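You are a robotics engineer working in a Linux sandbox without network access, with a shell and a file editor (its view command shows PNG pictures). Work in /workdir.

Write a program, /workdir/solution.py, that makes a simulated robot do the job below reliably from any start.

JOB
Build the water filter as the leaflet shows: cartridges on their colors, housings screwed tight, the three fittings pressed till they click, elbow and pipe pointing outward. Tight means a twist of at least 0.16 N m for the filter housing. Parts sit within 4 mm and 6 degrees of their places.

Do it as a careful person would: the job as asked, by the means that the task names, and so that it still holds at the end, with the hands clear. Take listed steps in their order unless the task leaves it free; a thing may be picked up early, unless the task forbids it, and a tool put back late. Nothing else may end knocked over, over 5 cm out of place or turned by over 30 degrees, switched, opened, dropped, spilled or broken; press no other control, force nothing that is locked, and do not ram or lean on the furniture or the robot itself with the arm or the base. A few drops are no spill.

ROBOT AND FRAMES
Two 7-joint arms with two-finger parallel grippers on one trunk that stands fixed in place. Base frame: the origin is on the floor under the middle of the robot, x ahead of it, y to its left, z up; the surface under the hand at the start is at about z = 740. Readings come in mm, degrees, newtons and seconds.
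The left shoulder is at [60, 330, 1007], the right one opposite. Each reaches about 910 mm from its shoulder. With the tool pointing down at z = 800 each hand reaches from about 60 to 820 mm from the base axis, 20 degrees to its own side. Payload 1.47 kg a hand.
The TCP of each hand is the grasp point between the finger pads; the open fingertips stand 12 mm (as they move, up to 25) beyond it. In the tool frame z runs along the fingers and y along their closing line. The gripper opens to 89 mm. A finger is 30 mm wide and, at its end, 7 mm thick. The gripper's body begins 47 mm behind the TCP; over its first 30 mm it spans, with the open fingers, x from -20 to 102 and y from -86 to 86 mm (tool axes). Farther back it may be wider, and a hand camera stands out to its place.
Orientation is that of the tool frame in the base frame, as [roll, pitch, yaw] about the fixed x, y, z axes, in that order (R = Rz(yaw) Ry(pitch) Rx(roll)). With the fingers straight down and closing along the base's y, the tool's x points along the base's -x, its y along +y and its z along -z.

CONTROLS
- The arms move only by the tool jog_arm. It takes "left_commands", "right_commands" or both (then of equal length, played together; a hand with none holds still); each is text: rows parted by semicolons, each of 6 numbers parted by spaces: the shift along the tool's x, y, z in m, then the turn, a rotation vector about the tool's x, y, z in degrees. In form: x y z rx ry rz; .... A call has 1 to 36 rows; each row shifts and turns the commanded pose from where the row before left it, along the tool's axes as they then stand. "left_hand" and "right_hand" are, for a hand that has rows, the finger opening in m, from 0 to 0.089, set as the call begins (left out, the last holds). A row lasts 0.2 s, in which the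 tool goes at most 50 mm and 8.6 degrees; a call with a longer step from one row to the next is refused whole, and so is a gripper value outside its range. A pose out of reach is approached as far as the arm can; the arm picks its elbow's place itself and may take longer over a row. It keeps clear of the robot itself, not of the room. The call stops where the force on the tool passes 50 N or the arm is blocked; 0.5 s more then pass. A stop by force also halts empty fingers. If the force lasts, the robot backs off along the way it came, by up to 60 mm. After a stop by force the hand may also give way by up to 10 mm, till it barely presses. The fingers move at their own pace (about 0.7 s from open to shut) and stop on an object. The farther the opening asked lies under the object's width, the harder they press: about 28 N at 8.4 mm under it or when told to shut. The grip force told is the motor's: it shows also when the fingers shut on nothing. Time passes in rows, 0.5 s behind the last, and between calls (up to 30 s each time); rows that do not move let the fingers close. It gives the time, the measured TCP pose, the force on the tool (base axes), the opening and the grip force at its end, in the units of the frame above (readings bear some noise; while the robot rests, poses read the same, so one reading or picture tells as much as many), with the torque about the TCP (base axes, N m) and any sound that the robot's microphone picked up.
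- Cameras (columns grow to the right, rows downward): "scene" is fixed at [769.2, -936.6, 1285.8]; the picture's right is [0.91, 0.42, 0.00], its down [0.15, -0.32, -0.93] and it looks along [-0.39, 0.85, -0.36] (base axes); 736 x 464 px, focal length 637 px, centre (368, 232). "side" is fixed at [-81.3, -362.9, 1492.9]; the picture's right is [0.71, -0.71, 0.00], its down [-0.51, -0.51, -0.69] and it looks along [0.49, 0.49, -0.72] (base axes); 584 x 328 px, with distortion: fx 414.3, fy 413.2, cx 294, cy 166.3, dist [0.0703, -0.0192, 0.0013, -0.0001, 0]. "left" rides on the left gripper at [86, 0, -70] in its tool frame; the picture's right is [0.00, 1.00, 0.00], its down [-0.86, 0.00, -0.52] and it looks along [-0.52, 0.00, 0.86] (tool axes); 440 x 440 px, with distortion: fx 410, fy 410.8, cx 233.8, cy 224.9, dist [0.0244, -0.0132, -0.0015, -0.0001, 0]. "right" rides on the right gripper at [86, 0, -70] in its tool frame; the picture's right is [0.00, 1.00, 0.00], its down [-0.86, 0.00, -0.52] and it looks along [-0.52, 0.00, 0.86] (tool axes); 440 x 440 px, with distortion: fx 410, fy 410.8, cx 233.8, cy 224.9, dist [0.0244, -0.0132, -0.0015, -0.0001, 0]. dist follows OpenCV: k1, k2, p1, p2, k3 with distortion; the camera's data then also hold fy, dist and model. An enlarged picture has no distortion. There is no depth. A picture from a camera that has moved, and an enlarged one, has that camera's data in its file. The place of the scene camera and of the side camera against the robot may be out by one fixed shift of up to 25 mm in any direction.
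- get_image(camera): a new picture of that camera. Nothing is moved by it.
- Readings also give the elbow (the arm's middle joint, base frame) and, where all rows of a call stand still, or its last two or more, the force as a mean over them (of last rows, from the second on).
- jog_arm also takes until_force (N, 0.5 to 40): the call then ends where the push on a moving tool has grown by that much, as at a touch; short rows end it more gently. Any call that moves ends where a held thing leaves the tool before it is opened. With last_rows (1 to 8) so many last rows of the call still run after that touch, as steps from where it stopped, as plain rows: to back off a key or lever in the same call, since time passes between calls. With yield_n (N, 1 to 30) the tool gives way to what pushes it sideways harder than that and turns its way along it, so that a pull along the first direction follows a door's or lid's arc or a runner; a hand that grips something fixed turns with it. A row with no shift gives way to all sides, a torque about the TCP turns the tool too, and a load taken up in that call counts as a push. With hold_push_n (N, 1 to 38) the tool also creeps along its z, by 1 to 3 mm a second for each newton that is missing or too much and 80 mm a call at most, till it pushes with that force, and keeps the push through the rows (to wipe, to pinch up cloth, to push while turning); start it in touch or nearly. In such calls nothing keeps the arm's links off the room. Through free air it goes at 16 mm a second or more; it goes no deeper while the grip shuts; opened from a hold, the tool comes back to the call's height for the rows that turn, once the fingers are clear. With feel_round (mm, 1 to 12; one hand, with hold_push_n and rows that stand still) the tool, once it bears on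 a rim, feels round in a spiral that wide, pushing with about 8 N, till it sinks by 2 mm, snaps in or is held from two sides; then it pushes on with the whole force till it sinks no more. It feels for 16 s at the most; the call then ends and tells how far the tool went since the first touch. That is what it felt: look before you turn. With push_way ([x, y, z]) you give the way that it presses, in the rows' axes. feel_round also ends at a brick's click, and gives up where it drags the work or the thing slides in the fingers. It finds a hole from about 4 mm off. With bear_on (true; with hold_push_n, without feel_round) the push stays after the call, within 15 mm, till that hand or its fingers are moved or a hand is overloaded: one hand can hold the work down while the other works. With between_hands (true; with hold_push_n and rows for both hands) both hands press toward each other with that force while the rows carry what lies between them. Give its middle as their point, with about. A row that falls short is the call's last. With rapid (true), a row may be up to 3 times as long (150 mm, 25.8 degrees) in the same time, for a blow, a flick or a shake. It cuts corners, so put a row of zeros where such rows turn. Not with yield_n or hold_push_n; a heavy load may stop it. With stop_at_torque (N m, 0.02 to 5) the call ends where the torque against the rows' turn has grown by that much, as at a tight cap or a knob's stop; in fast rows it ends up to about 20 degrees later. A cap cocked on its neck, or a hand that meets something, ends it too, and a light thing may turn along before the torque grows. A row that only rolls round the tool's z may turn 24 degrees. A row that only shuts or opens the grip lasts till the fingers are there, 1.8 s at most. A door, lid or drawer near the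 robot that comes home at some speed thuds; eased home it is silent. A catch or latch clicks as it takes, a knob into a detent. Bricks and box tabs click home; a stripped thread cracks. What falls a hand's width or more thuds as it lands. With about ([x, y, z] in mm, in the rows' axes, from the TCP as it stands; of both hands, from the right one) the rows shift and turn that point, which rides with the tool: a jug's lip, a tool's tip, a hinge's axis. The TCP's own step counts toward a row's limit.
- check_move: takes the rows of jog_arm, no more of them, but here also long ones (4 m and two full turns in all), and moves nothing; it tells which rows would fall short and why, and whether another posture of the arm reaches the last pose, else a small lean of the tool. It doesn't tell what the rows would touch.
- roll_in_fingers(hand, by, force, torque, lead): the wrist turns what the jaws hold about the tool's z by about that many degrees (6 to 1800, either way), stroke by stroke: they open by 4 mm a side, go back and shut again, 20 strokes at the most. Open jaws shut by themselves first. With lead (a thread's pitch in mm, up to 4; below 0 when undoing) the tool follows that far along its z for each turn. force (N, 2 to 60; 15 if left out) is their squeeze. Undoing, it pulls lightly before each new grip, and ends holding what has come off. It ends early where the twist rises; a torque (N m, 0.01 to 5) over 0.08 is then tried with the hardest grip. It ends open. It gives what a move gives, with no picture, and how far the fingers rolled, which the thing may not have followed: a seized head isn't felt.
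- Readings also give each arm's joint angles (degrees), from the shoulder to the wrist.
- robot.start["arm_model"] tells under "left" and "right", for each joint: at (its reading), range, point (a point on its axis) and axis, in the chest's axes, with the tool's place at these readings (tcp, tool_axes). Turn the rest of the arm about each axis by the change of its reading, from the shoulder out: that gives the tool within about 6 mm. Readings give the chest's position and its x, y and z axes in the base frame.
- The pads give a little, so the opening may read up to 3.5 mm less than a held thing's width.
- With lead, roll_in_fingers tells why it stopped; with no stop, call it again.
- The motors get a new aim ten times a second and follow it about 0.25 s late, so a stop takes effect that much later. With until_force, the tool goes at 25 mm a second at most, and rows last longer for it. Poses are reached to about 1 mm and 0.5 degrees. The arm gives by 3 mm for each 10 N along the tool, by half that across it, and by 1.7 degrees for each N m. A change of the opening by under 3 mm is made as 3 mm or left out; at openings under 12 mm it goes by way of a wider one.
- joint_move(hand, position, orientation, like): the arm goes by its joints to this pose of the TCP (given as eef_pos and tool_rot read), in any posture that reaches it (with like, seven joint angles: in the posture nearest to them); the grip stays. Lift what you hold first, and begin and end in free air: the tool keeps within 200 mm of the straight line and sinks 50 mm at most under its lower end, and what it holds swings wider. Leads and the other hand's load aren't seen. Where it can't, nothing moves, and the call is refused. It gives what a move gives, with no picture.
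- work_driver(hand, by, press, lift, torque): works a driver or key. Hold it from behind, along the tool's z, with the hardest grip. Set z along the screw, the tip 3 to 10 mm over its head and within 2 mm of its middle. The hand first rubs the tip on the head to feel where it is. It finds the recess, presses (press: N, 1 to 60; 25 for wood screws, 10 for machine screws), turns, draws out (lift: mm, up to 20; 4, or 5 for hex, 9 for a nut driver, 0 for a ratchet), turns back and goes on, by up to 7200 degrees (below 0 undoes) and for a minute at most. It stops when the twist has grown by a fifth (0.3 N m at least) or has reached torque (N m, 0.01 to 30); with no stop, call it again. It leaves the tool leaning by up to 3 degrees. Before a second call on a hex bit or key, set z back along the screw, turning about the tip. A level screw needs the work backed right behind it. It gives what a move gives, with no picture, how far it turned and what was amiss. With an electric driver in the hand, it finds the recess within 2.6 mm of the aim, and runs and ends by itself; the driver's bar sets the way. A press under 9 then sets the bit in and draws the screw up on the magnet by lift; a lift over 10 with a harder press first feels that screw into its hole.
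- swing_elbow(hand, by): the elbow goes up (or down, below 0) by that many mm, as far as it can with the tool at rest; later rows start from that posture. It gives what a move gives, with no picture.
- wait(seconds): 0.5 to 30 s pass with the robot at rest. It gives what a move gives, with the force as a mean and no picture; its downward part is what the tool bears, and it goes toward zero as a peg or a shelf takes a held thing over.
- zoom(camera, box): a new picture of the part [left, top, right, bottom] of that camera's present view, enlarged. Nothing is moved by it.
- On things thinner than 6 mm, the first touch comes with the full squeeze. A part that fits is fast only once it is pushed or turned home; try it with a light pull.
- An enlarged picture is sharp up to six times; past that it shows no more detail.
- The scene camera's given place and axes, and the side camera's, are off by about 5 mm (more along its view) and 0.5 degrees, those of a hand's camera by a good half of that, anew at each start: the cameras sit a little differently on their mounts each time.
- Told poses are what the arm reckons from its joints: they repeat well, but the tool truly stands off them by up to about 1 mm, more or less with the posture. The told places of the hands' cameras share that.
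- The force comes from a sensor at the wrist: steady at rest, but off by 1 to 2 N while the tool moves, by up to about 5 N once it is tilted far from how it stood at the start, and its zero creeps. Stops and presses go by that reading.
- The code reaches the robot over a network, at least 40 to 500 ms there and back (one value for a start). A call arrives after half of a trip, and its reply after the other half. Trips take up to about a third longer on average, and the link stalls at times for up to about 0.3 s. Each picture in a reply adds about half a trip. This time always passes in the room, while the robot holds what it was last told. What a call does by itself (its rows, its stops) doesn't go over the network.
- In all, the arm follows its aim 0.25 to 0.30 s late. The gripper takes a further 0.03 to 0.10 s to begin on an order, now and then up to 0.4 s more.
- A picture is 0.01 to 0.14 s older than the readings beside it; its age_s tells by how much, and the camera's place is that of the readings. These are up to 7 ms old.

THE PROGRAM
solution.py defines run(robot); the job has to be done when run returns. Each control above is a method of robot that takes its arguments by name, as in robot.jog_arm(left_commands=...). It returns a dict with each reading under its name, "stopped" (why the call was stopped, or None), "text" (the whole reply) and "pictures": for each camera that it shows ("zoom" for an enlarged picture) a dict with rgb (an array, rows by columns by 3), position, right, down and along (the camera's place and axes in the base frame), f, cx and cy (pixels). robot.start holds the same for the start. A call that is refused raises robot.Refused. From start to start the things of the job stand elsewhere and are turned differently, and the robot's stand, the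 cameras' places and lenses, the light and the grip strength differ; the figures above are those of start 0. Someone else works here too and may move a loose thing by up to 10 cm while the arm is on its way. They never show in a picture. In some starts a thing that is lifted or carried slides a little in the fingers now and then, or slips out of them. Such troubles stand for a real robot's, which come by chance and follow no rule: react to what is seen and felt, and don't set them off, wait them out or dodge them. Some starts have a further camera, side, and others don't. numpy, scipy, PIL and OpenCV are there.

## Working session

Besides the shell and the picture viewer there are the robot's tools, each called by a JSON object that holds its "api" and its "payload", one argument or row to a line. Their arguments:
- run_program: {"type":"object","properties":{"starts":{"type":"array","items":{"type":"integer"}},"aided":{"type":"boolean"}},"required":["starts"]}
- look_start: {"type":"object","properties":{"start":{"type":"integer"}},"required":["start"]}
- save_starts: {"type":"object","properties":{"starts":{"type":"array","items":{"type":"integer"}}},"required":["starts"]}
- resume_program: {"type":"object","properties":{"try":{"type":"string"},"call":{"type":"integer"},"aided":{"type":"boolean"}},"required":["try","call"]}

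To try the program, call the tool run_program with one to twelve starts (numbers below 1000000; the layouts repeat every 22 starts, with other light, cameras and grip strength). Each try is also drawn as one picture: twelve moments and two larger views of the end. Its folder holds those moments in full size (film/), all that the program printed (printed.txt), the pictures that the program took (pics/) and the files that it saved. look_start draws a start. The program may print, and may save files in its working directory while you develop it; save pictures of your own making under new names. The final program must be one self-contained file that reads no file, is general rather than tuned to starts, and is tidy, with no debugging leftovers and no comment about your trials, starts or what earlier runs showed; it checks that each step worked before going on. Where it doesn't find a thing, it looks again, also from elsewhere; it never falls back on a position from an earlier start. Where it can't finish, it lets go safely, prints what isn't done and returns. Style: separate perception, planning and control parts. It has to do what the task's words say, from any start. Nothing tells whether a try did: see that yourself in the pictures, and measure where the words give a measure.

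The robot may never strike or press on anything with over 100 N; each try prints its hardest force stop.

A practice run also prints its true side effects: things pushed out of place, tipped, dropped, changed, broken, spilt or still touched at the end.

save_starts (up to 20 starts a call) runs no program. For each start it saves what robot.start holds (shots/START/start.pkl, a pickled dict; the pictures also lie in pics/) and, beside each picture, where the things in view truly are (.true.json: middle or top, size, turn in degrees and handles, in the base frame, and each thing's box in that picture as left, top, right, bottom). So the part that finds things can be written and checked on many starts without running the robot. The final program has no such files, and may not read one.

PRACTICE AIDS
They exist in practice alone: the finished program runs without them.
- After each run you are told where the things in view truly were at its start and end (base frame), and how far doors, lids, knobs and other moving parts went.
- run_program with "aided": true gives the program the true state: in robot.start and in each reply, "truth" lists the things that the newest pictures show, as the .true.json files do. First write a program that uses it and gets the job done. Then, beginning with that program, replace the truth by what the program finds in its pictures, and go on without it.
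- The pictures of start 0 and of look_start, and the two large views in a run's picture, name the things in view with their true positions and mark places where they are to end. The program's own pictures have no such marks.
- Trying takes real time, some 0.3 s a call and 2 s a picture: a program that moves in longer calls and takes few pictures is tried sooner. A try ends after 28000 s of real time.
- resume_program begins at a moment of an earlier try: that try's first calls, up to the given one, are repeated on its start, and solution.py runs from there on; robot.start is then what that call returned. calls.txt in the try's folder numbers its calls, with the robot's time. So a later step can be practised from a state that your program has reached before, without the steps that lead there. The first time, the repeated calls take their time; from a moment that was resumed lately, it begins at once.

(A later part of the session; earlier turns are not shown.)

```bash
cd /workdir && sed -n 1,290p src/50_planning.py
```

```text
# =============================================================================
# Planning: grasps
# =============================================================================

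PAD_HALF = 16.0         # half of a finger's width
FLOOR_GAP = 1.5         # left between a fingertip and what it reaches down to


@dataclass(eq=False)
class Grasp:
    pose: np.ndarray    # of the tool, in the part's frame
    width: float
    cost: float = 0.0
    play: float = 7.0   # how far each open finger stands from the part

    @property
    def opening(self):
        return min(round(self.width + 2 * self.play), FULL_OPENING) if self.width else 0

    @property
    def tilt(self):
        return angle_between(self.pose[:3, 2], -Z)


def tip_frame(tilt, depth, height, flip):
    """The tool's axes at the fingertips, for a hand that leans from a part's axis toward its +x.

    The pads reach `depth` past the axis and come down to `height` on it.
    """
    sine, cosine = np.sin(np.radians(tilt)), np.cos(np.radians(tilt))
    return (shift(PAD_HALF * cosine - depth, 0, height + PAD_HALF * sine) @ turn(Y, tilt)
            @ FINGERS_DOWN @ turn(Z, 180 * flip))


@lru_cache(maxsize=None)
def skin(kind):
    return np.vstack([solid.surface(1.5) for solid in kind.shape.solids])


def pinch(kind, frame):
    """The grasp that the pads make when they close from this tip frame; None if it is unsound."""
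    local = apply(inverse(frame), skin(kind))
    between = local[(np.abs(local[:, 0]) < PAD_HALF + 1.5) & (local[:, 2] < 1.5) & (local[:, 2] > -40)]
    if not len(between):
        return None
    low, high = between[:, 1].min(), between[:, 1].max()
    held = between[(np.abs(between[:, 0]) < PAD_HALF - 2.5) & (between[:, 2] < -2.5)]
    sides = [held[np.abs(held[:, 1] - end) < 0.15][:, ::2] for end in (low, high)]
    if not (len(sides[0]) and len(sides[1])) or high - low > FULL_OPENING - 12:
        return None
    skew = distance.cdist(*(thinned(side, 60) for side in sides)).min() / (high - low)
    span = max(np.linalg.norm(np.ptp(side, axis=0)) for side in sides)
    if skew > 0.13 or span < 3:
        return None
    pose = frame @ shift(0, (low + high) / 2, -fingertip(high - low))
    return Grasp(pose, high - low, 1.5 * ramp(span, 18, 3) + 4 * skew)


def grasps(world, kind, pose):
    """Ways to hold a part, cheapest first, each with the part's poses in which it may be used."""
    flipped = shift(0, 0, kind.length) @ UPTURNED
    found = []
    for part in [pose] + [pose @ flipped] * kind.reversible:
        up = part[2, :3]
        if kind.round and abs(up[2]) < 0.75:
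            part = part @ turn(Z, heading(up))
        if up[2] > 0.75:
            found += standing_grasps(kind, part, np.eye(4))
        elif up[2] > -0.75:
            found += lying_grasps(world, kind, part)
        elif not kind.reversible:
            found += standing_grasps(kind, part, flipped)
    found = [(replace(grasp, play=play, cost=grasp.cost + extra), poses) for grasp, poses in found
             if grasp for play, extra in ((7.0, 0), (3.5, 1.5))]
    return sorted(found, key=lambda entry: entry[0].cost)


def standing_grasps(kind, pose, top):
    turns = [turn(Z, angle) for angle in range(0, 360, 15)]
    found = []
    for tilt, height in itertools.product((0, 15, 30, 45, 60), kind.holds):
        depth = PAD_HALF * np.cos(np.radians(tilt)) + 10 * np.sin(np.radians(tilt))
        for side in [np.eye(4)] if kind.round else turns:
            grasp = pinch(kind, top @ side @ tip_frame(tilt, depth, height, 0))
            if grasp:
                grasp.cost += tilt / 25 + 0.15 * kind.holds.index(height)
                poses = [pose @ way for way in turns] if kind.round else [pose]
                found += [(replace(grasp, pose=grasp.pose @ turn(Z, flip)), poses)
                          for flip in ((0, 180) if tilt else (0,))]
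    return found


def lying_grasps(world, kind, pose):
    """Grasps across a lying part, and as a last resort from end to end."""
    above = turn(Z, heading(pose[2, :3]))
    ways = [(tilt, height, np.eye(4), abs(tilt - 45) / 40)
            for tilt in (45, 38, 52, 30, 60, 70, 90) for height in kind.holds]
    ways += [(90, kind.length / 2 - PAD_HALF, turn(Z, 90) @ shift(aside, 0, 0), 2 + abs(aside) / 10)
             for aside in (0, 9, -9)]
    found = []
    for tilt, height, twist, price in ways:
        depth = PAD_HALF * np.cos(np.radians(tilt)) + 14 * np.sin(np.radians(tilt))
        grasp = pinch(kind, above @ tip_frame(tilt, depth, height, 0) @ twist)
        width, middle = (grasp.width, grasp.pose[:3, 3]) if grasp else (24, np.zeros(3))
        for _ in range(2):
            frame = above @ tip_frame(tilt, depth, height, 0) @ twist
            centred = pose @ frame @ shift(0, apply(inverse(frame), middle)[1], 0)
            tips = apply(centred, [(x, y * (width / 2 + reach), 0) for x in (-PAD_HALF, 0, PAD_HALF)
                                   for y in (-1, 1) for reach in (0, 7, 14)])
            depth -= max(0, (world.floor(tips) + FLOOR_GAP - tips[:, 2]).max())
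        grasp = pinch(kind, above @ tip_frame(tilt, depth, height, 0) @ twist)
        if grasp:
            grasp.cost += price
            found += [(replace(grasp, pose=grasp.pose @ turn(Z, flip)), [pose]) for flip in (0, 180)]
    return found


def presses(kind):
    """Ways to push a fitting home: shut fingers on its top, or for the pipe pads on its shoulder."""
    found = []
    for tilt, side, flip in itertools.product((0, 10, 20, 30, 40, 50, 60), range(0, 360, 15), (0, 1)):
        cosine = np.cos(np.radians(tilt))
        if kind is PIPE and tilt >= 30:
            frame, width = tip_frame(tilt, 2 * PAD_HALF * cosine - 1, 40, flip), 9.6
        elif kind is not PIPE and tilt <= 30 and (tilt or not flip):
            frame, width = tip_frame(tilt, PAD_HALF * cosine * (2 if tilt else 1), kind.length, flip), 0
        else:
            continue
        found.append(Grasp(turn(Z, side) @ frame @ shift(0, 0, -fingertip(width)), width,
                           abs(tilt - 40 * (kind is PIPE)) / 20, play=5.0))
    return found


# =============================================================================
# Planning: free room, reach and routes
# =============================================================================

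APPROACH = 60.0         # the empty hand comes this far along its own axis
ROUTE_GAP = 22.0        # kept between a travelling hand and everything else
ROBOT_BODY = [Box((-135, -45, 0), (-45, 45, 1500)), Box((-200, -120, 1450), (100, 120, 1900))]


class Room:
    """What an arm has to keep clear of."""

    SIDE, BACK = 560.0, 560.0       # how far beyond the board's middle there is sure to be no wall
    SIGHT = 45.0                    # clearances are told up to this size

    def __init__(self, world, but=(), more=()):
        self.solids = [*ROBOT_BODY, *more]
        self.limit, self.table_edge = np.array([1000.0, 700.0]), 0.0
        for thing in world.things(but):
            slab = shift(0, 0, -2 * (thing.kind in (BOARD, BASE)))
            self.solids += [thing.solids[0].moved(slab), *thing.solids[1:]]
        if world.board.pose is not None:
            self.limit = np.maximum(world.board.pose[:2, 3] + (self.BACK, self.SIDE), 620)
            self.table_edge = world.board.pose[0, 3] - BOARD_HALF[1]
        if world.leaflet.pose is None:
            edge = 540 if world.board.pose is None else world.board.pose[0, 3] + BOARD_HALF[1] + 30
            self.solids.append(Box((edge, -450, TABLE_TOP), (1100, 450, 1005)))

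    def clearance(self, points):
        """For each set of points, its least distance from anything; level tops count 2 mm lower."""
        gap = np.minimum(points[..., 2].min(1) - TABLE_TOP + 2, (self.limit - points[..., :2].max(1)).min(1))
        return np.minimum(gap, least_distance(self.solids, points, self.SIGHT))


def least_distance(solids, points, sight):
    centres = (points.min(1) + points.max(1)) / 2
    radii = np.linalg.norm(points.max(1) - centres, axis=1)
    gap = np.full(len(points), sight)
    for solid in solids:
        near = (solid.distance(centres) < radii + gap) & (gap > 0)
        if near.any():
            gap[near] = np.minimum(gap[near], solid.distance(points[near]).min(1))
    return gap


def posture_costs(chain, room, joints):
    """A price for each posture that grows as joints near their limits and links near things."""
    links = chain.link_points(joints)
    tools = chain.forward(joints)[0]
    gap = np.minimum.reduce([links[..., 2].min(1) - TABLE_TOP,
                             (room.limit - links[..., :2].max(1)).min(1),
                             least_distance(room.solids, links[:, 2:], 120.0)]) - chain.LINK_RADIUS
    column = np.stack([np.tile(chain.shoulder - k * 70 * Z, (len(joints), 1)) for k in range(4)], 1)
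    hand = apply(tools, [(0, 0, -20), (0, 0, -100), (70, 0, -80), (0, 0, -190)])
    own = np.concatenate([column, links[:, :6]], 1)
    gap = np.minimum(gap, np.linalg.norm(hand[:, :, None] - own[:, None], axis=3).min((1, 2)) - 115)
    spare = chain.spare(joints)
    return np.where((gap > 8) & (spare > 3), 2 * ramp(gap, 45, 8) + 1.5 * ramp(spare, 20, 3), np.inf)


def solve_postures(chain, room, tools, also):
    """Postures for the tool poses from which the poses in `also` can be reached too, with prices."""
    joints, costs = np.zeros((len(tools), 7)), np.full(len(tools), np.inf)
    wrists = tools[:, :3, 3] - 250 * tools[:, :3, 2] - chain.shoulder
    for swivel in (0, 45, -45):
        todo = np.flatnonzero((costs > 1.5) & (np.linalg.norm(wrists, axis=1) < 800))
        if not len(todo):
            break
        found, reached = chain.postures(tools[todo], swivel)
        todo, found = todo[reached], found[reached]
        if not len(todo):
            continue
        price = posture_costs(chain, room, found)
        farther = tools[todo].copy()
        farther[:, :3, 3] += 12 * unit(wrists[todo])
        for poses in (farther, *(poses[todo] for poses in also)):
            near, reached = chain.follow(found, poses)
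            jump = np.degrees(np.abs(near - found).max(1))
            price = np.maximum(price, np.where(reached & (jump < 50), ramp(jump, 25, 50)
                                               + posture_costs(chain, room, near), np.inf))
        price += abs(swivel) / 90
        better = price < costs[todo]
        joints[todo[better]], costs[todo[better]] = found[better], price[better]
    return joints, costs


def route(chain, room, start, goal, opening, load=None):
    """Postures between which the arm can swing by its joints from start to goal, or None."""
    body = np.vstack([thinned(points, 150) for points in hand_points(round(opening))]
                     + ([] if load is None else [thinned(load, 120)]))
    stops = np.vstack([start, goal, waypoints(chain, start), waypoints(chain, goal)])
    ends = np.isfinite(posture_costs(chain, room, stops))
    tools = chain.forward(stops)[0]
    lengths = (distance.cdist(stops, stops, "chebyshev") + 0.3
               + distance.cdist(tools[:, :3, 3], tools[:, :3, 3]) / 300)
    if load is not None:
        lengths += 3 * ramp(tools[:, 0, 3], room.table_edge + 60, room.table_edge)

    def is_clear(one, other):
        count = int(np.degrees(np.abs(stops[other] - stops[one]).max()) / 2.5) + 3
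        joints = np.linspace(stops[one], stops[other], count)
        poses = chain.forward(joints)[0]
        places, points = poses[:, :3, 3], apply(poses, body)
        bulge = np.linalg.norm(places - np.linspace(places[0], places[-1], count), axis=1).max()
        if bulge > 170 or places[:, 2].min() < places[[0, -1], 2].min() - 40:
            return False
        gap, wanted = room.clearance(points), np.full(count, ROUTE_GAP)
        for end, stop in ((0, one), (-1, other)):
            if stop < 2:
                moved = np.linalg.norm(points - points[end], axis=2).max(1)
                wanted = np.minimum(wanted, gap[end] - 1 + 0.1 * moved)
        safe = np.isfinite(posture_costs(chain, room, joints))
        return (gap >= wanted).all() and safe[0 if ends[one] else count // 3:].all()

    frontier, before = [(0.0, 0.0, 0, None)], {}
    while frontier and 1 not in before:
        _, length, stop, parent = heapq.heappop(frontier)
        if stop not in before and (parent is None or is_clear(parent, stop)):
            before[stop] = parent
            for other in np.flatnonzero(ends):
                total = length + lengths[stop, other]
                heapq.heappush(frontier, (total + lengths[other, 1] * (other != 1), total, other, stop))
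    if 1 not in before:
        return None
    path = [1]
    while before[path[0]]:
        path.insert(0, before[path[0]])
    return stops[path]


def waypoints(chain, joints):
    """Postures above this one, and plain ones with the fingers down, by which to leave it."""
    tool = chain.forward(joints)[0][0]
    inward = unit((chain.shoulder - tool[:3, 3]) * (1, 1, 0))
    raised = np.array([shift(height * (Z + lean * inward)) @ tool
                       for height, lean in ((35, 0), (70, 0), (120, 0), (190, 0), (70, 0.7), (150, 0.7), (260, 0.5))])
    found, reached = chain.follow(np.tile(joints, (len(raised), 1)), raised, rounds=12)
    plain = np.tile(np.radians([0, -15, 0, 115, 0, 80, 0]), (2, 1))
    plain[:, 0] = np.arctan2(-inward[1], -inward[0]) * chain.axes[0, 2]
    plain[:, 6] = joints[6]
    plain[1, 1:6] = (plain[1, 1:6] + found[-1, 1:6]) / 2
    plain[1, 0] = (plain[1, 0] + found[-1, 0]) / 2
    return np.vstack([found[reached], plain])


# =============================================================================
# Planning: moving a part
# =============================================================================

LIFT = 45.0             # a part is raised this far before it travels
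HOVER = 20.0            # and comes to a halt this far over what it goes into
FAIR_COST = 7.0         # a move that costs less needs no second thought


@dataclass(eq=False)
class Target:
```

```bash
cd /workdir && sed -n 290,540p src/50_planning.py
```

```text
class Target:
    """Where a part is to be set down."""
    pose: np.ndarray
    entry: float = 0.0          # how deep it goes into or over something on the base
    slack: float = 6.0          # how far short of the pose it may come to rest
    overshoot: float = 6.0      # how far past the pose the hand feels for the bottom
    any_heading: bool = False


@dataclass(eq=False)
class Reach:
    """A posture in which an arm holds a part, that stands in this pose, with this grasp."""
    arm: "Arm"
    grasp: Grasp
    pose: np.ndarray
    joints: np.ndarray
    cost: float

    @property
    def tool(self):
        return self.pose @ self.grasp.pose

    def posture(self, tool):
        """The joint angles for a tool pose nearby."""
        return self.arm.chain.follow(self.joints, tool[None])[0][0]


@dataclass(eq=False)
class Move:
    pick: Reach
    place: Reach
    target: Target

    @property
    def cost(self):
        travel = np.abs(self.pick.joints - self.place.joints).max()
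        travel += np.abs(self.pick.joints - self.pick.arm.joints).max()
        return self.pick.grasp.cost + self.pick.cost + self.place.cost + 0.12 * travel


class Planner:
    """Finds which arm can take a part how, and put it where."""

    def __init__(self, world, arms):
        self.world, self.arms = world, arms
        self.active = None          # the arm that is over the table; the other one is parked
        self.failed = []            # (arm, tool pose) that went wrong and isn't tried again

    def room(self, arm, but=(), parked=True):
        other = next(other for other in self.arms if other is not arm)
        return Room(self.world, but, other.chain.solids(other.parking if parked else other.joints))

    def lookout(self, point, reach, slant, azimuths):
        """The handiest arm and posture in which a camera looks at the point, or None."""
        sights = [np.sin(np.radians(slant)) * level(azimuth) + np.cos(np.radians(slant)) * Z for azimuth in azimuths]
        tools = np.array([camera_tool(point + reach * sight, -sight, level(roll))
                          for sight in sights for roll in range(0, 360, 30)])
        gaps = Room(self.world).clearance(apply(tools, np.vstack(hand_points(round(FULL_OPENING)))))
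        tools, found = tools[gaps > 30], []
        for arm in self.arms if len(tools) else ():
            joints, costs = solve_postures(arm.chain, self.room(arm), tools, ())
            costs += 0.3 * np.abs(joints - arm.joints).max(1) + (arm is not self.active)
            found += [(costs.min(), arm, joints[costs.argmin()])] * bool(costs.min() < np.inf)
        return min(found, key=lambda entry: entry[0])[1:] if found else None

    def reaches(self, thing, options, lift, arms=None, touching=False):
        """Those of the (grasp, part's pose) options that the arms can take up and leave again."""
        costs = self.hand_costs(thing, options, lift, touching)
        options = [option for option, cost in zip(options, costs) if cost < np.inf]
        if not options:
            return []
        tools = np.array([pose @ grasp.pose for grasp, pose in options])
        also = (tools @ shift(0, 0, -APPROACH), shift(0, 0, lift) @ tools)
        found = []
        for arm in arms or self.arms:
            joints, prices = solve_postures(arm.chain, self.room(arm, (thing,)), tools, also)
            prices += costs[costs < np.inf] + 0.4 * (arm is not self.active)
            for failed_arm, tool in self.failed:
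                prices += 4 * (failed_arm is arm) * (np.abs(tools - tool) < [0.3, 0.3, 0.3, 25]).all((1, 2))
            found += [Reach(arm, grasp, pose, posture, price)
                      for (grasp, pose), posture, price in zip(options, joints, prices) if price < np.inf]
        return found

    def hand_costs(self, thing, options, lift, touching=False):
        """A price for each option that grows as the hand comes near things."""
        room, costs = Room(self.world, (thing,)), np.zeros(len(options))
        own = {grasp: fits_round(thing.kind, grasp, touching) for grasp in {grasp for grasp, _ in options}}
        costs += [0 if own[grasp] else np.inf for grasp, _ in options]
        tools = np.array([pose @ grasp.pose for grasp, pose in options])
        sizes = [(round(grasp.width), grasp.opening) for grasp, _ in options]
        for size in set(sizes):
            shut, opened = hand_points(size[0]), hand_points(size[1])
            stages = [(opened, 0, 0), (shut, 0, 0), (opened, APPROACH / 3, 0), (opened, APPROACH, 0),
                      (shut, 0, lift / 3), (shut, 0, lift)]
            for (tips, body), back, up in stages:
                for points, least, ample in ((tips, 3.0, 9.0), (body, 7.0, 25.0)):
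                    todo = np.flatnonzero([size == other for other in sizes] & (costs < np.inf))
                    if len(todo):
                        gap = room.clearance(apply(shift(0, 0, up) @ tools[todo] @ shift(0, 0, -back), points))
                        costs[todo] = np.maximum(costs[todo], np.where(gap < least, np.inf,
                                                                       2 * ramp(gap, ample, least)))
        return costs

    def places(self, thing, grasps_, target, arms=None):
        """The reaches with which the part, held with one of these grasps, gets to the target."""
        shape = thing.kind.shape
        centre = apply(target.pose, shape.middle * (abs(target.pose[2, 2]) < 0.5))
        headings = range(0, 360, 15) if target.any_heading or thing.kind.round else (0,)
        poses = np.array([turn(Z, angle, centre) @ target.pose for angle in headings])
        if target.any_heading:
            poses = poses[self.stands_free(thing, poses, target.entry)]
        options = [(grasp, pose) for grasp in grasps_ for pose in poses]
        return self.reaches(thing, options, target.entry + HOVER, arms) if options else []

    def stands_free(self, thing, poses, entry):
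        """For each pose, whether the part keeps clear of all but what it stands on."""
        points = apply(poses, thing.kind.shape.points)
        points[..., 2] = np.maximum(points[..., 2], points[..., 2].min() + entry + 12)
        return Room(self.world, (thing,)).clearance(points) > 10

    def move(self, thing, pose, target):
        """The best way to bring the part from this pose to the target in one grip, or None."""
        best, ways = None, grasps(self.world, thing.kind, pose)
        while ways and (best is None or ways[0][0].cost + 1.2 < best.cost):
            count = max(1, 96 // len(ways[0][1]))
            batch, ways = ways[:count], ways[count:]
            picks = self.reaches(thing, [(grasp, part) for grasp, parts in batch for part in parts], LIFT)
            usable = sorted({pick.grasp for pick in picks}, key=lambda grasp: grasp.cost)
            while usable and (best is None or usable[0].cost + 1.2 < best.cost):
                count = 6 if target.any_heading or thing.kind.round else 96
                places, usable = self.places(thing, usable[:count], target), usable[count:]
                moves = [Move(pick, place, target) for pick in picks for place in places
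                         if pick.grasp is place.grasp and pick.arm is place.arm]
                best = min(moves + [best] * bool(best), key=lambda move: move.cost, default=None)
        return best

    def plan(self, thing, goal):
        """The next move on the part's way to the goal: straight there, or to where it is regripped."""
        direct = self.arrival(thing, thing.pose, goal)
        if direct and direct.cost < FAIR_COST:
            return direct
        fallback = None
        for target in self.stopovers(thing, goal.pose[:3, 3]):
            first = self.move(thing, thing.pose, target)
            second = first and self.arrival(thing, first.place.pose, goal)
            if second:
                return direct if direct and direct.cost < max(first.cost, second.cost) + 2 else first
            fallback = fallback or first
        return direct or fallback

    def arrival(self, thing, pose, goal):
        """The best move to the goal; a fitting may get there askew, as it can be turned on its pin."""
        move = self.move(thing, pose, goal)
        if thing.kind.round or move and move.cost < FAIR_COST - 2:
            return move
        askew = self.move(thing, pose, replace(goal, any_heading=True))
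        return askew if askew and (move is None or askew.cost + 2 < move.cost) else move

    def stopovers(self, thing, toward):
        """Places on the board where the part may be set down, standing ones first."""
        kind, spots = thing.kind, self.free_spots(thing, toward)
        poses = [shift(spot) for spot in spots if kind is not PIPE]
        poses += [self.world.settled(kind, shift(spot - apply(rest, kind.shape.middle)) @ rest)
                  for spot in spots[:4] for rest in kind.rests if abs(rest[2, 2]) < 0.5]
        return [Target(pose, any_heading=True) for pose in poses]

    def pressing(self, thing):
        """The best reach for pushing a fitting home, or None."""
        reaches = self.reaches(thing, [(grasp, thing.pose) for grasp in presses(thing.kind)], 0, touching=True)
        return min(reaches, key=lambda reach: reach.cost + reach.grasp.cost, default=None)

    def turning(self, thing, angle):
        """The reach from which a mounted part is best turned about its axis, and how far (at most
        by the angle, anticlockwise from above); None if no hand can do it."""
        widest = 2 * thing.kind.shape.solids[0].radius
        ways = [way for way in grasps(self.world, thing.kind, thing.pose)
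                if thing.kind is not HOUSING or way[0].width > 0.9 * widest]
        best = np.inf, None
        while ways and ways[0][0].cost + 1.2 < best[0]:
            count = max(1, 96 // len(ways[0][1]))
            batch, ways = ways[:count], ways[count:]
            reaches = self.reaches(thing, [(grasp, part) for grasp, parts in batch for part in parts], 0)
            for reach, free in zip(reaches, self.sweeps(thing, reaches, angle)):
                cost = reach.cost + reach.grasp.cost + 4 * (1 - free / angle)
                if abs(free) >= min(abs(angle), 25) and cost < best[0]:
                    best = cost, (reach, free)
        return best[1]

    def way_round(self, thing, pose):
        """The turn that gives a fitting on its pin the heading of the pose, past nothing in its way."""
        angle = wrap(heading(pose[:3, 0]) - heading(thing.pose[:3, 0]))
        passed = np.array([turn(Z, part, thing.pose[:3, 3]) @ thing.pose for part in np.linspace(0, angle, 19)])
        if abs(angle) < 45 or self.stands_free(thing, passed, PIN_HEIGHT)[2:].all():
            return angle
        return angle - 360 * np.sign(angle)

    def sweeps(self, thing, reaches, angle):
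        """For each reach, how much of this turn about the part's axis the open hand can make."""
        free, hands_room = np.zeros(len(reaches)), Room(self.world, (thing,))
        for arm in self.arms:
            going = np.flatnonzero([reach.arm is arm for reach in reaches])
            joints, room = np.array([reaches[k].joints for k in going]), self.room(arm, (thing,))
            for part in np.linspace(0, angle, int(np.ceil(abs(angle) / 10)) + 1)[1:]:
                if not len(going):
                    break
                tools = np.array([turn(Z, part, thing.pose[:3, 3]) @ reaches[k].tool for k in going])
                joints, fine = arm.chain.follow(joints, tools)
                fine &= np.isfinite(posture_costs(arm.chain, room, joints)) & (arm.chain.spare(joints) > 8)
                for opening in {reaches[k].grasp.opening for k in going}:
                    alike = np.array([reaches[k].grasp.opening == opening for k in going])
                    for points, least in zip(hand_points(opening), (3.0, 6.0)):
                        fine[alike] &= hands_room.clearance(apply(tools[alike], points)) > least
                going, joints = going[fine], joints[fine]
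                free[going] = part
        return free

    def free_spots(self, thing, toward, count=7):
        """Clear places on the board, near the way from the part to a point and in easy reach."""
        board = self.world.board.pose
        spots = apply(board, [(x, y, 0) for x in range(-375, 376, 25) for y in range(-125, 126, 25)])
        others = self.world.solids(but=(thing, self.world.board)) + self.world.board.solids[1:]
        gap = least_distance(others, (spots + 12 * Z)[:, None], 110.0)
        stretch = np.min([np.abs(np.linalg.norm((spots - arm.chain.shoulder)[:, :2], axis=1) - 480)
                          for arm in self.arms], axis=0)
        detour = np.linalg.norm(spots - thing.middle, axis=1) + np.linalg.norm(spots - toward, axis=1)
        costs = np.where(gap > 48, detour / 200 + stretch / 100 - gap / 25, np.inf)
        chosen = []
        while len(chosen) < count and costs.min() < np.inf:
            chosen.append(spots[costs.argmin()])
            costs[np.linalg.norm(spots - chosen[-1], axis=1) < 85] = np.inf
        return chosen


def fits_round(kind, grasp, touching):
    """Whether the hand gets to the grasp without meeting the part anywhere but with its pads."""
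    for opening, back in ((grasp.opening, 0), (grasp.opening, APPROACH / 3), (round(grasp.width), 0)):
        tips, body = hand_points(opening)
        tool = grasp.pose @ shift(0, 0, -back)
        shut = opening < grasp.opening or not opening
        for points, least in ((tips, -2.0 if shut or touching else 2.0), (body, 2.5 if shut else 4.0)):
            if min(solid.distance(apply(tool, points)).min() for solid in kind.shape.solids) < least:
                return False
    return True
```

```bash
cd /workdir && cat src/60_control.py src/65_scout.py
```

```text
# =============================================================================
# Control: the arms
# =============================================================================

class Setback(Exception):
    """Something went wrong that a fresh look and another try may mend."""


class Refusal(Setback):
    """The robot didn't take a call."""


class Bump(Setback):
    """The hand met something that it didn't know of."""


class Rig:
    """The link to the robot, with its newest readings and the sounds heard so far."""

    def __init__(self, robot):
        self.robot, self.reading, self.sounds = robot, dict(robot.start), []
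        chest = make_pose(np.array(self.reading["chest axes"]).T, self.reading["chest position"])
        self.arms = [Arm(self, hand, Chain(self.reading["arm_model"][hand], chest)) for hand in HANDS]

    def call(self, control, **arguments):
        try:
            reply = getattr(self.robot, control)(**arguments)
        except self.robot.Refused as refusal:
            raise Refusal(f"{control} was refused: {refusal}") from refusal
        self.reading.update(reply)
        self.sounds += [str(reply["heard"])] if reply.get("heard") else []
        return reply


class Arm:
    """One arm with its gripper and its camera; all poses are given in the base frame."""

    def __init__(self, rig, hand, chain):
        self.rig, self.hand, self.chain, self.camera = rig, hand, chain, Camera()
        self.load = self.grasp = None       # the part that the hand carries, and how
        side = np.sign(chain.shoulder[1])
        aside = shift(chain.shoulder + (230, side * 110, 115)) @ turn(Z, 180 + side * 25) @ FINGERS_DOWN
        self.parking = chain.postures(aside[None])[0][0]

    def _read(self, name):
        return np.array(self.rig.reading[f"{self.hand}_{name}"], float)

    @property
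    def pose(self):
        rotation = Rotation.from_euler("xyz", self._read("tool_rot"), degrees=True)
        return make_pose(rotation.as_matrix(), self._read("eef_pos"))

    @property
    def joints(self):
        return np.radians(self._read("joint angles"))

    @property
    def opening(self):
        return float(np.clip(self._read("opening"), 0, FULL_OPENING))

    @property
    def force(self):
        return self._read("contact_force")

    @property
    def torque(self):
        return self._read("torque")

    def hold(self, thing, pose, grasp):
        """Notes that the fingers hold a part that is in this pose now."""
        self.load, self.grasp = thing, replace(grasp, pose=inverse(pose) @ self.pose, width=self.opening)
        thing.pose = pose

    def _command(self, control, **arguments):
        """Calls a control that moves and keeps track of the load; tells why it was stopped, if it was."""
        stopped = self.rig.call(control, **arguments)["stopped"]
        if self.load is not None:
            thing = self.load
            thing.pose = self.pose @ inverse(self.grasp.pose)
            if stopped or self.opening < self.grasp.width - 6:
                self.rest()
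            if self.opening < 3:
                self.load, thing.doubted = None, True
                raise Setback(f"the {thing.kind.name} slipped out of the fingers")
            if self.opening < self.grasp.width - 6:
                self.grasp = replace(self.grasp, width=self.opening)
                raise Setback(f"the {thing.kind.name} shifted in the fingers")
        return stopped

    def jog(self, poses, opening=None, **options):
        """Plays one row for each pose; tells why that was stopped, if it was."""
        if opening is not None:
            options[f"{self.hand}_hand"] = opening / 1000
        steps = [inverse(before) @ after for before, after in itertools.pairwise([self.pose, *poses])]
        rows = [" ".join(f"{number:.6f}" for number in
                         np.r_[step[:3, 3] / 1000, np.degrees(rotation_vector(step[:3, :3]))]) for step in steps]
        for first in range(0, len(rows), 36):
            options[f"{self.hand}_commands"] = ";".join(rows[first:first + 36])
            stopped = self._command("jog_arm", **options)
            if stopped:
                return stopped
        return None

    def move(self, target, stride=20.0, **options):
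        """Goes straight to the target, by at most `stride` mm a row."""
        return self.jog(straight(self.pose, target, stride), **options)

    def feel(self, target, force, slow=10.0):
        """Goes toward the target till it meets this force, gently over the last `slow` mm."""
        self.rest()
        way = np.linalg.norm(target[:3, 3] - self.pose[:3, 3])
        near = shift(min(slow, way) * unit(self.pose[:3, 3] - target[:3, 3])) @ target
        return self.jog(straight(self.pose, near, 5.0) + straight(near, target, 1.7), until_force=force)

    def wind(self, centre, angle, lead=0.0, **options):
        """Turns about the vertical through the centre, anticlockwise from above; tells how far it got."""
        start = self.pose
        angles = np.linspace(0, angle, int(np.ceil(abs(angle) / 8.4)) + 1)[1:]
        self.jog([shift(0, 0, lead * part / 360) @ turn(Z, part, centre) @ start for part in angles], **options)
        return wrap(heading((self.pose @ inverse(start))[:3, 0]) - angle / 2) + angle / 2

    def swing(self, joints):
        """Goes to a posture by the joints; a refused leg is halved, and at last played as rows."""
        tool = self.chain.forward(joints)[0][0]
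        angles = Rotation.from_matrix(tool[:3, :3]).as_euler("xyz", degrees=True)
        try:
            return self._command("joint_move", hand=self.hand, position=tool[:3, 3].tolist(),
                                 orientation=angles.tolist(), like=np.degrees(joints).tolist())
        except Refusal:
            if np.degrees(np.abs(joints - self.joints).max()) > 25:
                return self.swing((self.joints + joints) / 2) or self.swing(joints)
            poses = [self.pose, *self.chain.forward(np.linspace(self.joints, joints, 4)[1:])[0]]
            return self.jog([pose for pair in itertools.pairwise(poses) for pose in straight(*pair, 30.0)])

    def back_off(self, opening):
        """Opens the fingers and draws the hand back along its own axis."""
        self.load = None
        self.set_opening(opening)
        self.move(self.pose @ shift(0, 0, -APPROACH), stride=10)

    def set_opening(self, opening):
        self.jog([self.pose], opening)

    def rest(self):
        self.rig.call("wait", seconds=0.5)

    def look(self, points=None):
        """A picture from the resting hand, enlarged to frame the points if they are given."""
        self.rest()
        if points is not None:
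            lens = self.rig.robot.start["pictures"][self.hand]
            local, size = apply(inverse(self.pose @ CAMERA_IN_TOOL), points), min(lens["rgb"].shape[:2])
            pixels = local[:, :2] / np.maximum(local[:, 2:], 1) * lens["f"] + (lens["cx"], lens["cy"])
            half = int(max(0.55 * np.ptp(pixels, axis=0).max() + 10, size / 8))
            if half < 0.4 * size:
                middle = np.clip((pixels.min(0) + pixels.max(0)) / 2, half, size - half).astype(int)
                reply = self.rig.call("zoom", camera=self.hand, box=np.r_[middle - half, middle + half].tolist())
                return View(reply["pictures"]["zoom"], self.camera, self.pose, self.opening)
        reply = self.rig.call("get_image", camera=self.hand)
        return View(reply["pictures"][self.hand], self.camera, self.pose, self.opening)


class Motion:
    """Takes one hand at a time over the table, while the other waits at the side."""

    def __init__(self, planner):
        self.planner = planner

    def travel(self, arm, joints, opening=None):
        """Swings the arm to a posture; an empty hand ends there at the given opening."""
        for other in self.planner.arms:
            if other is not arm:
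                self.park(other)
        self.planner.active = arm
        self._swing(arm, joints, opening)

    def park(self, arm):
        if np.abs(arm.joints - arm.parking).max() > 0.15:
            self._swing(arm, arm.parking)

    def _swing(self, arm, joints, opening=None):
        room = self.planner.room(arm, (arm.load,), parked=False)
        if opening is not None and opening < arm.opening - 3:
            if room.clearance(apply(arm.pose, hand_points(round(opening))[0])[None])[0] > 3:
                arm.set_opening(opening)
        load = None if arm.load is None else apply(inverse(arm.pose), arm.load.points)
        stops = route(arm.chain, room, arm.joints, joints, arm.opening, load)
        if stops is None:
            raise Setback(f"the {arm.hand} arm has no free way")
        for stop in stops:
            stopped = arm.swing(stop)
            if stopped:
                raise Bump(f"the {arm.hand} arm was stopped on its way: {stopped}")
        if opening is not None and abs(opening - arm.opening) > 2:
            arm.set_opening(opening)

# =============================================================================
# Control: looking around
# =============================================================================

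SURVEY_HEIGHT = 1230.0
SURVEY_SPOTS = {"right": [(340, -30), (620, -30), (620, -260), (340, -260)],
                "left": [(340, 430), (620, 430), (620, 200), (340, 200)]}
SURVEY_OFFSETS = [(0, 0, 0), (-60, 70, -60), (50, -70, -40)]


class Scout:
    """Takes the hands' cameras to where they are needed, and keeps the world up to date."""

    def __init__(self, world, planner, motion):
        self.world, self.planner, self.motion = world, planner, motion

    def survey(self, offset=(0, 0, 0)):
        """Pictures of the whole table from above."""
        views = []
        for arm in self.planner.arms[::-1]:
            for spot in SURVEY_SPOTS[arm.hand]:
                tool = camera_tool(np.add((*spot, SURVEY_HEIGHT), offset), -Z, -X)
                joints, costs = solve_postures(arm.chain, self.planner.room(arm), tool[None], ())
                if costs[0] < np.inf:
                    self.motion.travel(arm, joints[0], FULL_OPENING)
                    views.append(arm.look())
        return views

    def look_at(self, point, reach):
        """Two pictures of the point from that far: one from above and one aslant."""
        views = []
        for slant, azimuths in ((0, (0,)), (28, range(0, 360, 45))):
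            found = self.planner.lookout(point, reach, slant, azimuths)
            if found:
                self.motion.travel(*found, FULL_OPENING)
                views.append(found[0].look())
        return views

    def take_stock(self):
        """Finds what is on the table; parts that show poorly are noted for a closer look."""
        world, views = self.world, self.survey()
        for arm in self.planner.arms:
            calibrate(arm.camera, [view for view in views if view.camera is arm.camera])
        offsets = SURVEY_OFFSETS[1:]
        while not self._detect(world.board, views):
            if not offsets:
                raise Setback("the board can't be found")
            views += self.survey(offsets.pop(0))
        self._detect(world.leaflet, views)
        for thing in (world.base, *world.parts):
            thing.doubted = self._detect(thing, views) < SURE_RATING

    def read_colours(self):
        """The colours of the sockets, from a closer look at the base."""
        base = self.world.base
        if base.doubted:
            self.locate(base)
        views = self.look_at(base.middle, 400)
        self.confirm(base, views)
        return socket_colours(self.world, views)

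    def review(self):
        """Checks that all loose things are still where they were."""
        world, views = self.world, self.survey()
        for thing in world.things(but=(world.board, world.holder, world.leaflet)):
            if not thing.mounted:
                thing.doubted |= track(world, thing, views)[0] < LEAST_RATING

    def confirm(self, thing, views):
        """Refits a thing to close pictures; a setback if they don't show it there."""
        world = self.world
        score, pose = track_mounted(world, thing, thing.pose, views) if thing.mounted else track(world, thing, views)
        if score < LEAST_RATING:
            thing.doubted = True
            thing.refuted.append(thing.pose)
            raise Setback(f"the {thing.kind.name} isn't where it was")
        world.put(thing, pose)

    def locate(self, thing, seat=None):
        """Looks for a thing around where it was and in its seat, then over the whole table."""
        if thing.pose is not None:
            if thing.mounted:
                seat = thing.pose
            else:
                thing.pose = self.world.settled(thing.kind, thing.pose)
            if self._locate_near(thing, 150, seat):
                return
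        for offset in SURVEY_OFFSETS:
            views = self.survey(offset)
            for _ in range(2):
                if self._detect(thing, views, least=0.8 * LEAST_RATING):
                    if self._locate_near(thing, 40, seat):
                        return
                    thing.refuted.append(thing.pose)
        thing.pose, thing.doubted, thing.refuted = None, False, []
        raise Setback(f"the {thing.kind.name} can't be found")

    def _locate_near(self, thing, reach, seat):
        middle, thing.mounted = thing.middle, False
        views = self.look_at(middle, 250 + reach + thing.kind.shape.solids[0].reach / 2)
        if not views:
            return False
        score, pose = (0.0, None) if seat is None else track_mounted(self.world, thing, seat, views)
        if self._detect(thing, views, middle, reach, max(LEAST_RATING, score + 0.1)):
            return True
        if score >= LEAST_RATING:
            self.world.put(thing, pose)
            thing.mounted = True
        return thing.mounted

    def _detect(self, thing, views, middle=None, reach=None, least=LEAST_RATING):
        """Puts the thing where the pictures show it best; gives its rating, or 0 if that is too low."""
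        score, pose = detect(self.world, thing, views, search_area(self.world, thing, middle, reach))
        if score < least:
            return 0.0
        self.world.put(thing, pose)
        return score
```

```bash
cd /workdir && cat src/70_skills.py src/80_job.py
```

```text
# =============================================================================
# Control: handling the parts
# =============================================================================

TIGHT = 0.26            # N m, with a margin over what the job asks
TIGHT_ENOUGH = 0.20     # N m, where the pads slip before they get to that
STROKE = 300.0          # the longest turn in one grip
THREAD_TURN = 360 * THREAD_LENGTH / THREAD_LEAD
PRESS_LIMIT = 46.0      # N
STIFFNESS = np.array([6.7, 6.7, 3.3])       # N per mm, of an arm with its fingers down


class Hands:
    """Picks, places, turns and presses, and checks each of these."""

    def __init__(self, world, planner, motion, scout):
        self.world, self.planner, self.motion, self.scout = world, planner, motion, scout

    @contextmanager
    def trying(self, reach):
        """Has the planner shun this reach if what is done with it goes wrong."""
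        try:
            yield
        except Setback:
            self.planner.failed.append((reach.arm, reach.tool))
            raise

    def approach(self, thing, reach):
        """Takes the hand to where it has a close look at the part; gives the tool's pose to go to."""
        arm, grasp = reach.arm, reach.grasp
        with self.trying(reach):
            self.motion.travel(arm, reach.posture(reach.tool @ shift(0, 0, -APPROACH)), grasp.opening)
            thing.pose = reach.pose
            self.scout.confirm(thing, [arm.look()])
        if mismatch(thing.kind, thing.pose, reach.pose) > 8:
            raise Setback(f"the {thing.kind.name} lies otherwise than planned for")
        tool = thing.pose @ grasp.pose
        arm.move(tool @ shift(0, 0, 10 - APPROACH))
        return tool

    def grip(self, thing, reach):
        """Brings the fingers round the part and shuts them."""
        arm, grasp = reach.arm, reach.grasp
        tool = self.approach(thing, reach)
        with self.trying(reach):
            arm.feel(tool, 5)
            if np.linalg.norm(arm.pose[:3, 3] - tool[:3, 3]) > 4:
                arm.back_off(grasp.opening)
                raise Bump(f"the hand met something on its way to the {thing.kind.name}")
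            arm.set_opening(0)
            if not -4.5 < arm.opening - grasp.width < 3:
                arm.back_off(grasp.opening)
                thing.doubted = True
                raise Setback(f"the fingers didn't close on the {thing.kind.name} as planned")
        if not thing.mounted:
            sideways = arm.pose[:3, 1]
            thing.pose = shift(sideways * (sideways @ (arm.pose - tool)[:3, 3])) @ thing.pose

    def carry(self, thing, move):
        """Takes the part up, brings it to the move's target and lets go of it."""
        arm = move.pick.arm
        self.grip(thing, move.pick)
        arm.hold(thing, thing.pose, move.pick.grasp)
        thing.refuted = []
        if arm.move(shift(0, 0, LIFT) @ arm.pose, stride=12):
            raise Bump(f"the {thing.kind.name} didn't come up")
        with self.trying(move.place):
            self.place(move.place, move.target)

    def place(self, reach, target):
        """Sets the held part down at the target, and checks it if that is on the base."""
        arm, thing, base = reach.arm, reach.arm.load, self.world.base
        self.motion.travel(arm, reach.posture(shift(0, 0, target.entry + HOVER) @ reach.tool))
        seat = inverse(base.pose) @ reach.pose
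        for attempt in range(3):
            view = arm.look()
            arm.hold(thing, fit_held(thing.kind, thing.pose, view, wary=attempt > 0), arm.grasp)
            if target.entry:
                self.scout.confirm(base, [view])
            pose = base.pose @ seat if target.entry else reach.pose
            if thing.kind.round or target.any_heading and pose[2, 2] > 0.5:
                pose = pose @ turn(Z, heading((inverse(pose) @ thing.pose)[:3, 0]))
            if self._lower(arm, pose, target, search=attempt > 0):
                break
            arm.move(shift(0, 0, target.entry + HOVER) @ pose @ arm.grasp.pose, stride=10)
        else:
            raise Bump(f"the {thing.kind.name} doesn't go down to its place")
        arm.back_off(reach.grasp.opening)
        thing.mounted = target.entry > 0
        thing.pose = pose if thing.mounted else self.world.settled(thing.kind, pose)
        if thing.mounted:
            self.scout.confirm(thing, [arm.look()])

    def _lower(self, arm, pose, target, search):
        """Lowers the held part to the pose, feeling round for the way in if asked; tells if it got there."""
        tool = pose @ arm.grasp.pose
        arm.move(shift(0, 0, max(arm.pose[2, 3] - tool[2, 3] - 5, target.entry + 12)) @ tool)
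        arm.feel(shift(0, 0, -target.overshoot) @ tool, 6, slow=min(target.entry, 25) + 6 + target.overshoot)
        if search and target.entry and arm.pose[2, 3] - tool[2, 3] > target.slack:
            arm.jog([arm.pose] * 2, hold_push_n=8, feel_round=4, push_way=(-arm.pose[2, :3]).tolist())
        return arm.pose[2, 3] - tool[2, 3] <= target.slack

    def withdraw(self, arm):
        """Takes the hand out to where it is clear of things: upward with a load, else backward."""
        points = apply(arm.pose, np.vstack(hand_points(round(arm.opening))))
        way = -arm.pose[:3, 2]
        if arm.load:
            points, way = np.vstack([points, arm.load.points]), Z
        room = Room(self.world, [arm.load, *(thing for thing in self.world.parts if thing.doubted)])
        steps = np.arange(0, 121, 15)[:, None] * way
        clear = room.clearance(points + steps[:, None]) > 12
        if clear.argmax():
            arm.move(shift(steps[clear.argmax()]) @ arm.pose, stride=10)

    def put_aside(self, arm):
        """Sets the held part down on a clear spot, or failing that right under the hand."""
        thing = arm.load
        for target in self.planner.stopovers(thing, thing.middle):
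            reaches = self.planner.places(thing, [arm.grasp], target, [arm])
            if reaches and arm.load:
                try:
                    return self.place(min(reaches, key=lambda reach: reach.cost), target)
                except Setback as setback:
                    print(setback)
        if arm.load:
            arm.feel(shift(0, 0, TABLE_TOP - 5 - thing.points[:, 2].min()) @ arm.pose, 4)
            thing.doubted = True
            arm.back_off(arm.grasp.opening)

    def _grip_for_turning(self, thing, angle):
        """Grips a mounted part; gives the reach, and how much of the angle one stroke can turn."""
        found = self.planner.turning(thing, angle)
        if found is None:
            raise Setback(f"no hand gets at the {thing.kind.name} to turn it")
        self.grip(thing, found[0])
        return found

    def align(self, thing, pose):
        """Turns a fitting on its pin toward the heading of the pose."""
        reach, stroke = self._grip_for_turning(thing, self.planner.way_round(thing, pose))
        stroke += wrap(heading(reach.pose[:3, 0]) - heading(thing.pose[:3, 0]))
        arm, centre = reach.arm, thing.pose[:3, 3]
        thing.pose = turn(Z, arm.wind(centre, stroke, stop_at_torque=0.4), centre) @ thing.pose
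        arm.back_off(reach.grasp.opening)
        self.scout.confirm(thing, [arm.look()])

    def screw(self, thing):
        """Turns the housing down its thread, stroke by stroke, till it is tight.

        One that goes tight too soon sits cocked, and is undone again.
        """
        reach, stroke = self._grip_for_turning(thing, -STROKE)
        arm, centre, opening = reach.arm, thing.pose[:3, 3], reach.grasp.opening
        start, twist = arm.pose, 0.0
        while True:
            done, felt = self._tighten(arm, centre, stroke)
            thing.wound, twist = thing.wound - done, max(twist, felt)
            if twist >= TIGHT or thing.wound > 1.7 * THREAD_TURN or done > -10:
                break
            self._regrip(arm, centre, -done, start, opening)
        thing.fast = twist >= TIGHT_ENOUGH and thing.wound > 0.75 * THREAD_TURN
        if twist >= TIGHT_ENOUGH and not thing.fast:
            arm.wind(centre, -done, THREAD_LEAD)
            for _ in range(int((thing.wound + done + 180) / -stroke) + 1):
                self._regrip(arm, centre, stroke, turn(Z, stroke, centre) @ start, opening)
                arm.wind(centre, -stroke, THREAD_LEAD)
        arm.back_off(opening)
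        if not thing.fast:
            thing.wound = 0.0
            self.planner.failed.append((arm, reach.tool))
            raise Setback("the housing's thread didn't take")
        thing.pose = shift(0, 0, self.world.base.pose[2, 3] - thing.pose[2, 3]) @ thing.pose
        self.scout.confirm(thing, [arm.look()])

    def _tighten(self, arm, centre, stroke):
        """One stroke, eased out once the twist rises; gives how far it went and the greatest twist."""
        idle = arm.torque[2]
        done = arm.wind(centre, stroke, THREAD_LEAD, stop_at_torque=0.1)
        twist = arm.torque[2] - idle
        for _ in range(10):
            if twist >= TIGHT or done < stroke + 3:
                break
            done += arm.wind(centre, -3)
            twist = max(twist, arm.torque[2] - idle)
        return done, twist

    def _regrip(self, arm, centre, angle, tool, opening):
        """Lets go, turns the hand by the angle to the tool pose, and grips again."""
        arm.set_opening(opening)
        arm.wind(centre, angle, THREAD_LEAD)
        arm.move(tool)
        arm.set_opening(0)

    def press(self, thing):
        """Pushes a fitting down its pin, straight, till it clicks."""
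        reach = self.planner.pressing(thing)
        if reach is None:
            raise Setback(f"no hand gets at the {thing.kind.name} to press it")
        arm, grasp, rig = reach.arm, reach.grasp, reach.arm.rig
        tool = self.approach(thing, reach)
        if grasp.width:
            arm.feel(shift(0, 0, 3) @ tool, 5)
            arm.set_opening(0)
        arm.rest()
        idle = arm.force
        arm.feel(shift(0, 0, -4) @ tool, 5)
        for _ in range(14):
            *sideways, push = arm.force - idle
            if "snap" in rig.sounds or push > PRESS_LIMIT - 2:
                break
            relief = np.array([*sideways, -min(7, 0.8 * (PRESS_LIMIT - push))])
            arm.move(shift(relief / STIFFNESS) @ arm.pose, stride=1)
        arm.move(shift((arm.force - idle) / STIFFNESS + 2 * Z) @ arm.pose, stride=3)
        arm.back_off(grasp.opening)
        thing.fast = "snap" in rig.sounds
        self.scout.confirm(thing, [arm.look()])
        if not thing.fast:
            self.planner.failed.append((arm, reach.tool))
            raise Setback(f"the {thing.kind.name} didn't click")

# =============================================================================
# The job
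# =============================================================================

MOST_MOVES = 20         # for one step, setbacks included


@dataclass(eq=False)
class Step:
    """One part of the leaflet's list; the target's pose is in the base's frame."""
    kind: Kind
    target: Target
    part: Thing = None


def leaflet_steps(colours):
    """Risers, cartridges on their colours, housings, and then the three fittings."""
    steps = [Step(RISER, Target(shift(socket - RISER_DEPTH * Z), RISER_DEPTH + NECK_HEIGHT, 7))
             for socket in SOCKETS]
    steps += [Step(CARTRIDGES[colour], Target(shift(socket), RISER.length - RISER_DEPTH, 5))
              for socket, colour in zip(SOCKETS, colours)]
    steps += [Step(HOUSING, Target(shift(socket + THREAD_LENGTH * Z), 80 - THREAD_LENGTH, 3.5))
              for socket in SOCKETS]
    return steps + [Step(kind, Target(shift(PINS[kind.name] + Z) @ turn(Z, angle), PIN_HEIGHT, 6, -2))
                    for kind, angle in ((KNOB, 0), (ELBOW, 180), (PIPE, 0))]


class Job:
    """Goes through the leaflet's steps, each time doing what the state of things calls for."""

    def __init__(self, robot):
        self.rig, self.world = Rig(robot), World()
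        self.planner = Planner(self.world, self.rig.arms)
        self.motion = Motion(self.planner)
        self.scout = Scout(self.world, self.planner, self.motion)
        self.hands = Hands(self.world, self.planner, self.motion, self.scout)
        self.steps = None       # those that are still to do

    def build(self):
        if self.persist(self.prepare):
            while self.steps and self.persist(lambda: self.advance(self.steps[0])):
                self.steps.pop(0)
                self.rig.sounds.clear()
                self.planner.failed.clear()
        self.persist(self.stand_clear, 4)
        if self.steps is None:
            print("Not done: nothing is built, as the kit couldn't be made out.")
        elif self.steps:
            print("Not done: " + ", ".join(step.kind.name for step in self.steps) + ".")
        else:
            print("The water filter is built.")

    def persist(self, task, most=MOST_MOVES):
        """Calls the task till it says that it is done, recovering from setbacks; tells if it got done."""
        setback = None
        for _ in range(most):
            try:
                if setback:
                    self.recover(setback)
                setback = None
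                if task():
                    return True
            except Setback as error:
                print(f"Setback: {error}.")
                setback = error
        return False

    def recover(self, setback):
        arm = self.planner.active
        if arm is not None:
            self.hands.withdraw(arm)
            if arm.load:
                self.hands.put_aside(arm)
        if isinstance(setback, Bump) and self.steps:
            self.scout.review()

    def prepare(self):
        if self.world.board.pose is None:
            self.scout.take_stock()
        self.steps = leaflet_steps(self.scout.read_colours())
        return True

    def stand_clear(self):
        for arm in self.rig.arms:
            if arm.load:
                self.hands.put_aside(arm)
        for arm in sorted(self.rig.arms, key=lambda arm: arm is not self.planner.active):
            self.motion.park(arm)
        return True

    def advance(self, step):
        """Does the next thing that the step needs; tells whether it needed nothing more."""
        base = self.world.base
        if base.doubted or base.pose is None:
            self.scout.locate(base)
        goal = replace(step.target, pose=base.pose @ step.target.pose)
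        for thing in self.world.parts:
            if thing.doubted:
                self.scout.locate(thing, goal.pose if thing is step.part else None)
        part = step.part
        if part is None or not part.mounted:
            self.bring(step, goal)
            return False
        part.fast |= part.kind.name in PINS and "snap" in self.rig.sounds
        askew = abs(wrap(heading(goal.pose[:3, 0]) - heading(part.pose[:3, 0])))
        if not part.kind.round and askew > (4.5 if part.fast else 3):
            self.hands.align(part, goal.pose)
        elif part.kind is HOUSING and not part.fast:
            self.hands.screw(part)
        elif part.kind.name in PINS and not part.fast:
            self.hands.press(part)
        else:
            return True
        return False

    def bring(self, step, goal):
        """Carries the handiest part of the step's kind to the goal, or a stage nearer to it."""
        spare = [part for part in self.world.parts if part.kind is step.kind and not part.mounted]
        known = [part for part in spare if part.pose is not None]
        known.sort(key=lambda part: (part is not step.part, np.linalg.norm(part.middle - goal.pose[:3, 3])))
        for step.part in known:
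            move = self.planner.plan(step.part, goal)
            if move:
                return self.hands.carry(step.part, move)
        for step.part in spare:
            self.scout.locate(step.part, goal.pose)
        if len(known) == len(spare):
            raise Setback(f"no hand gets at the {step.kind.name}")


def run(robot):
    Job(robot).build()
```

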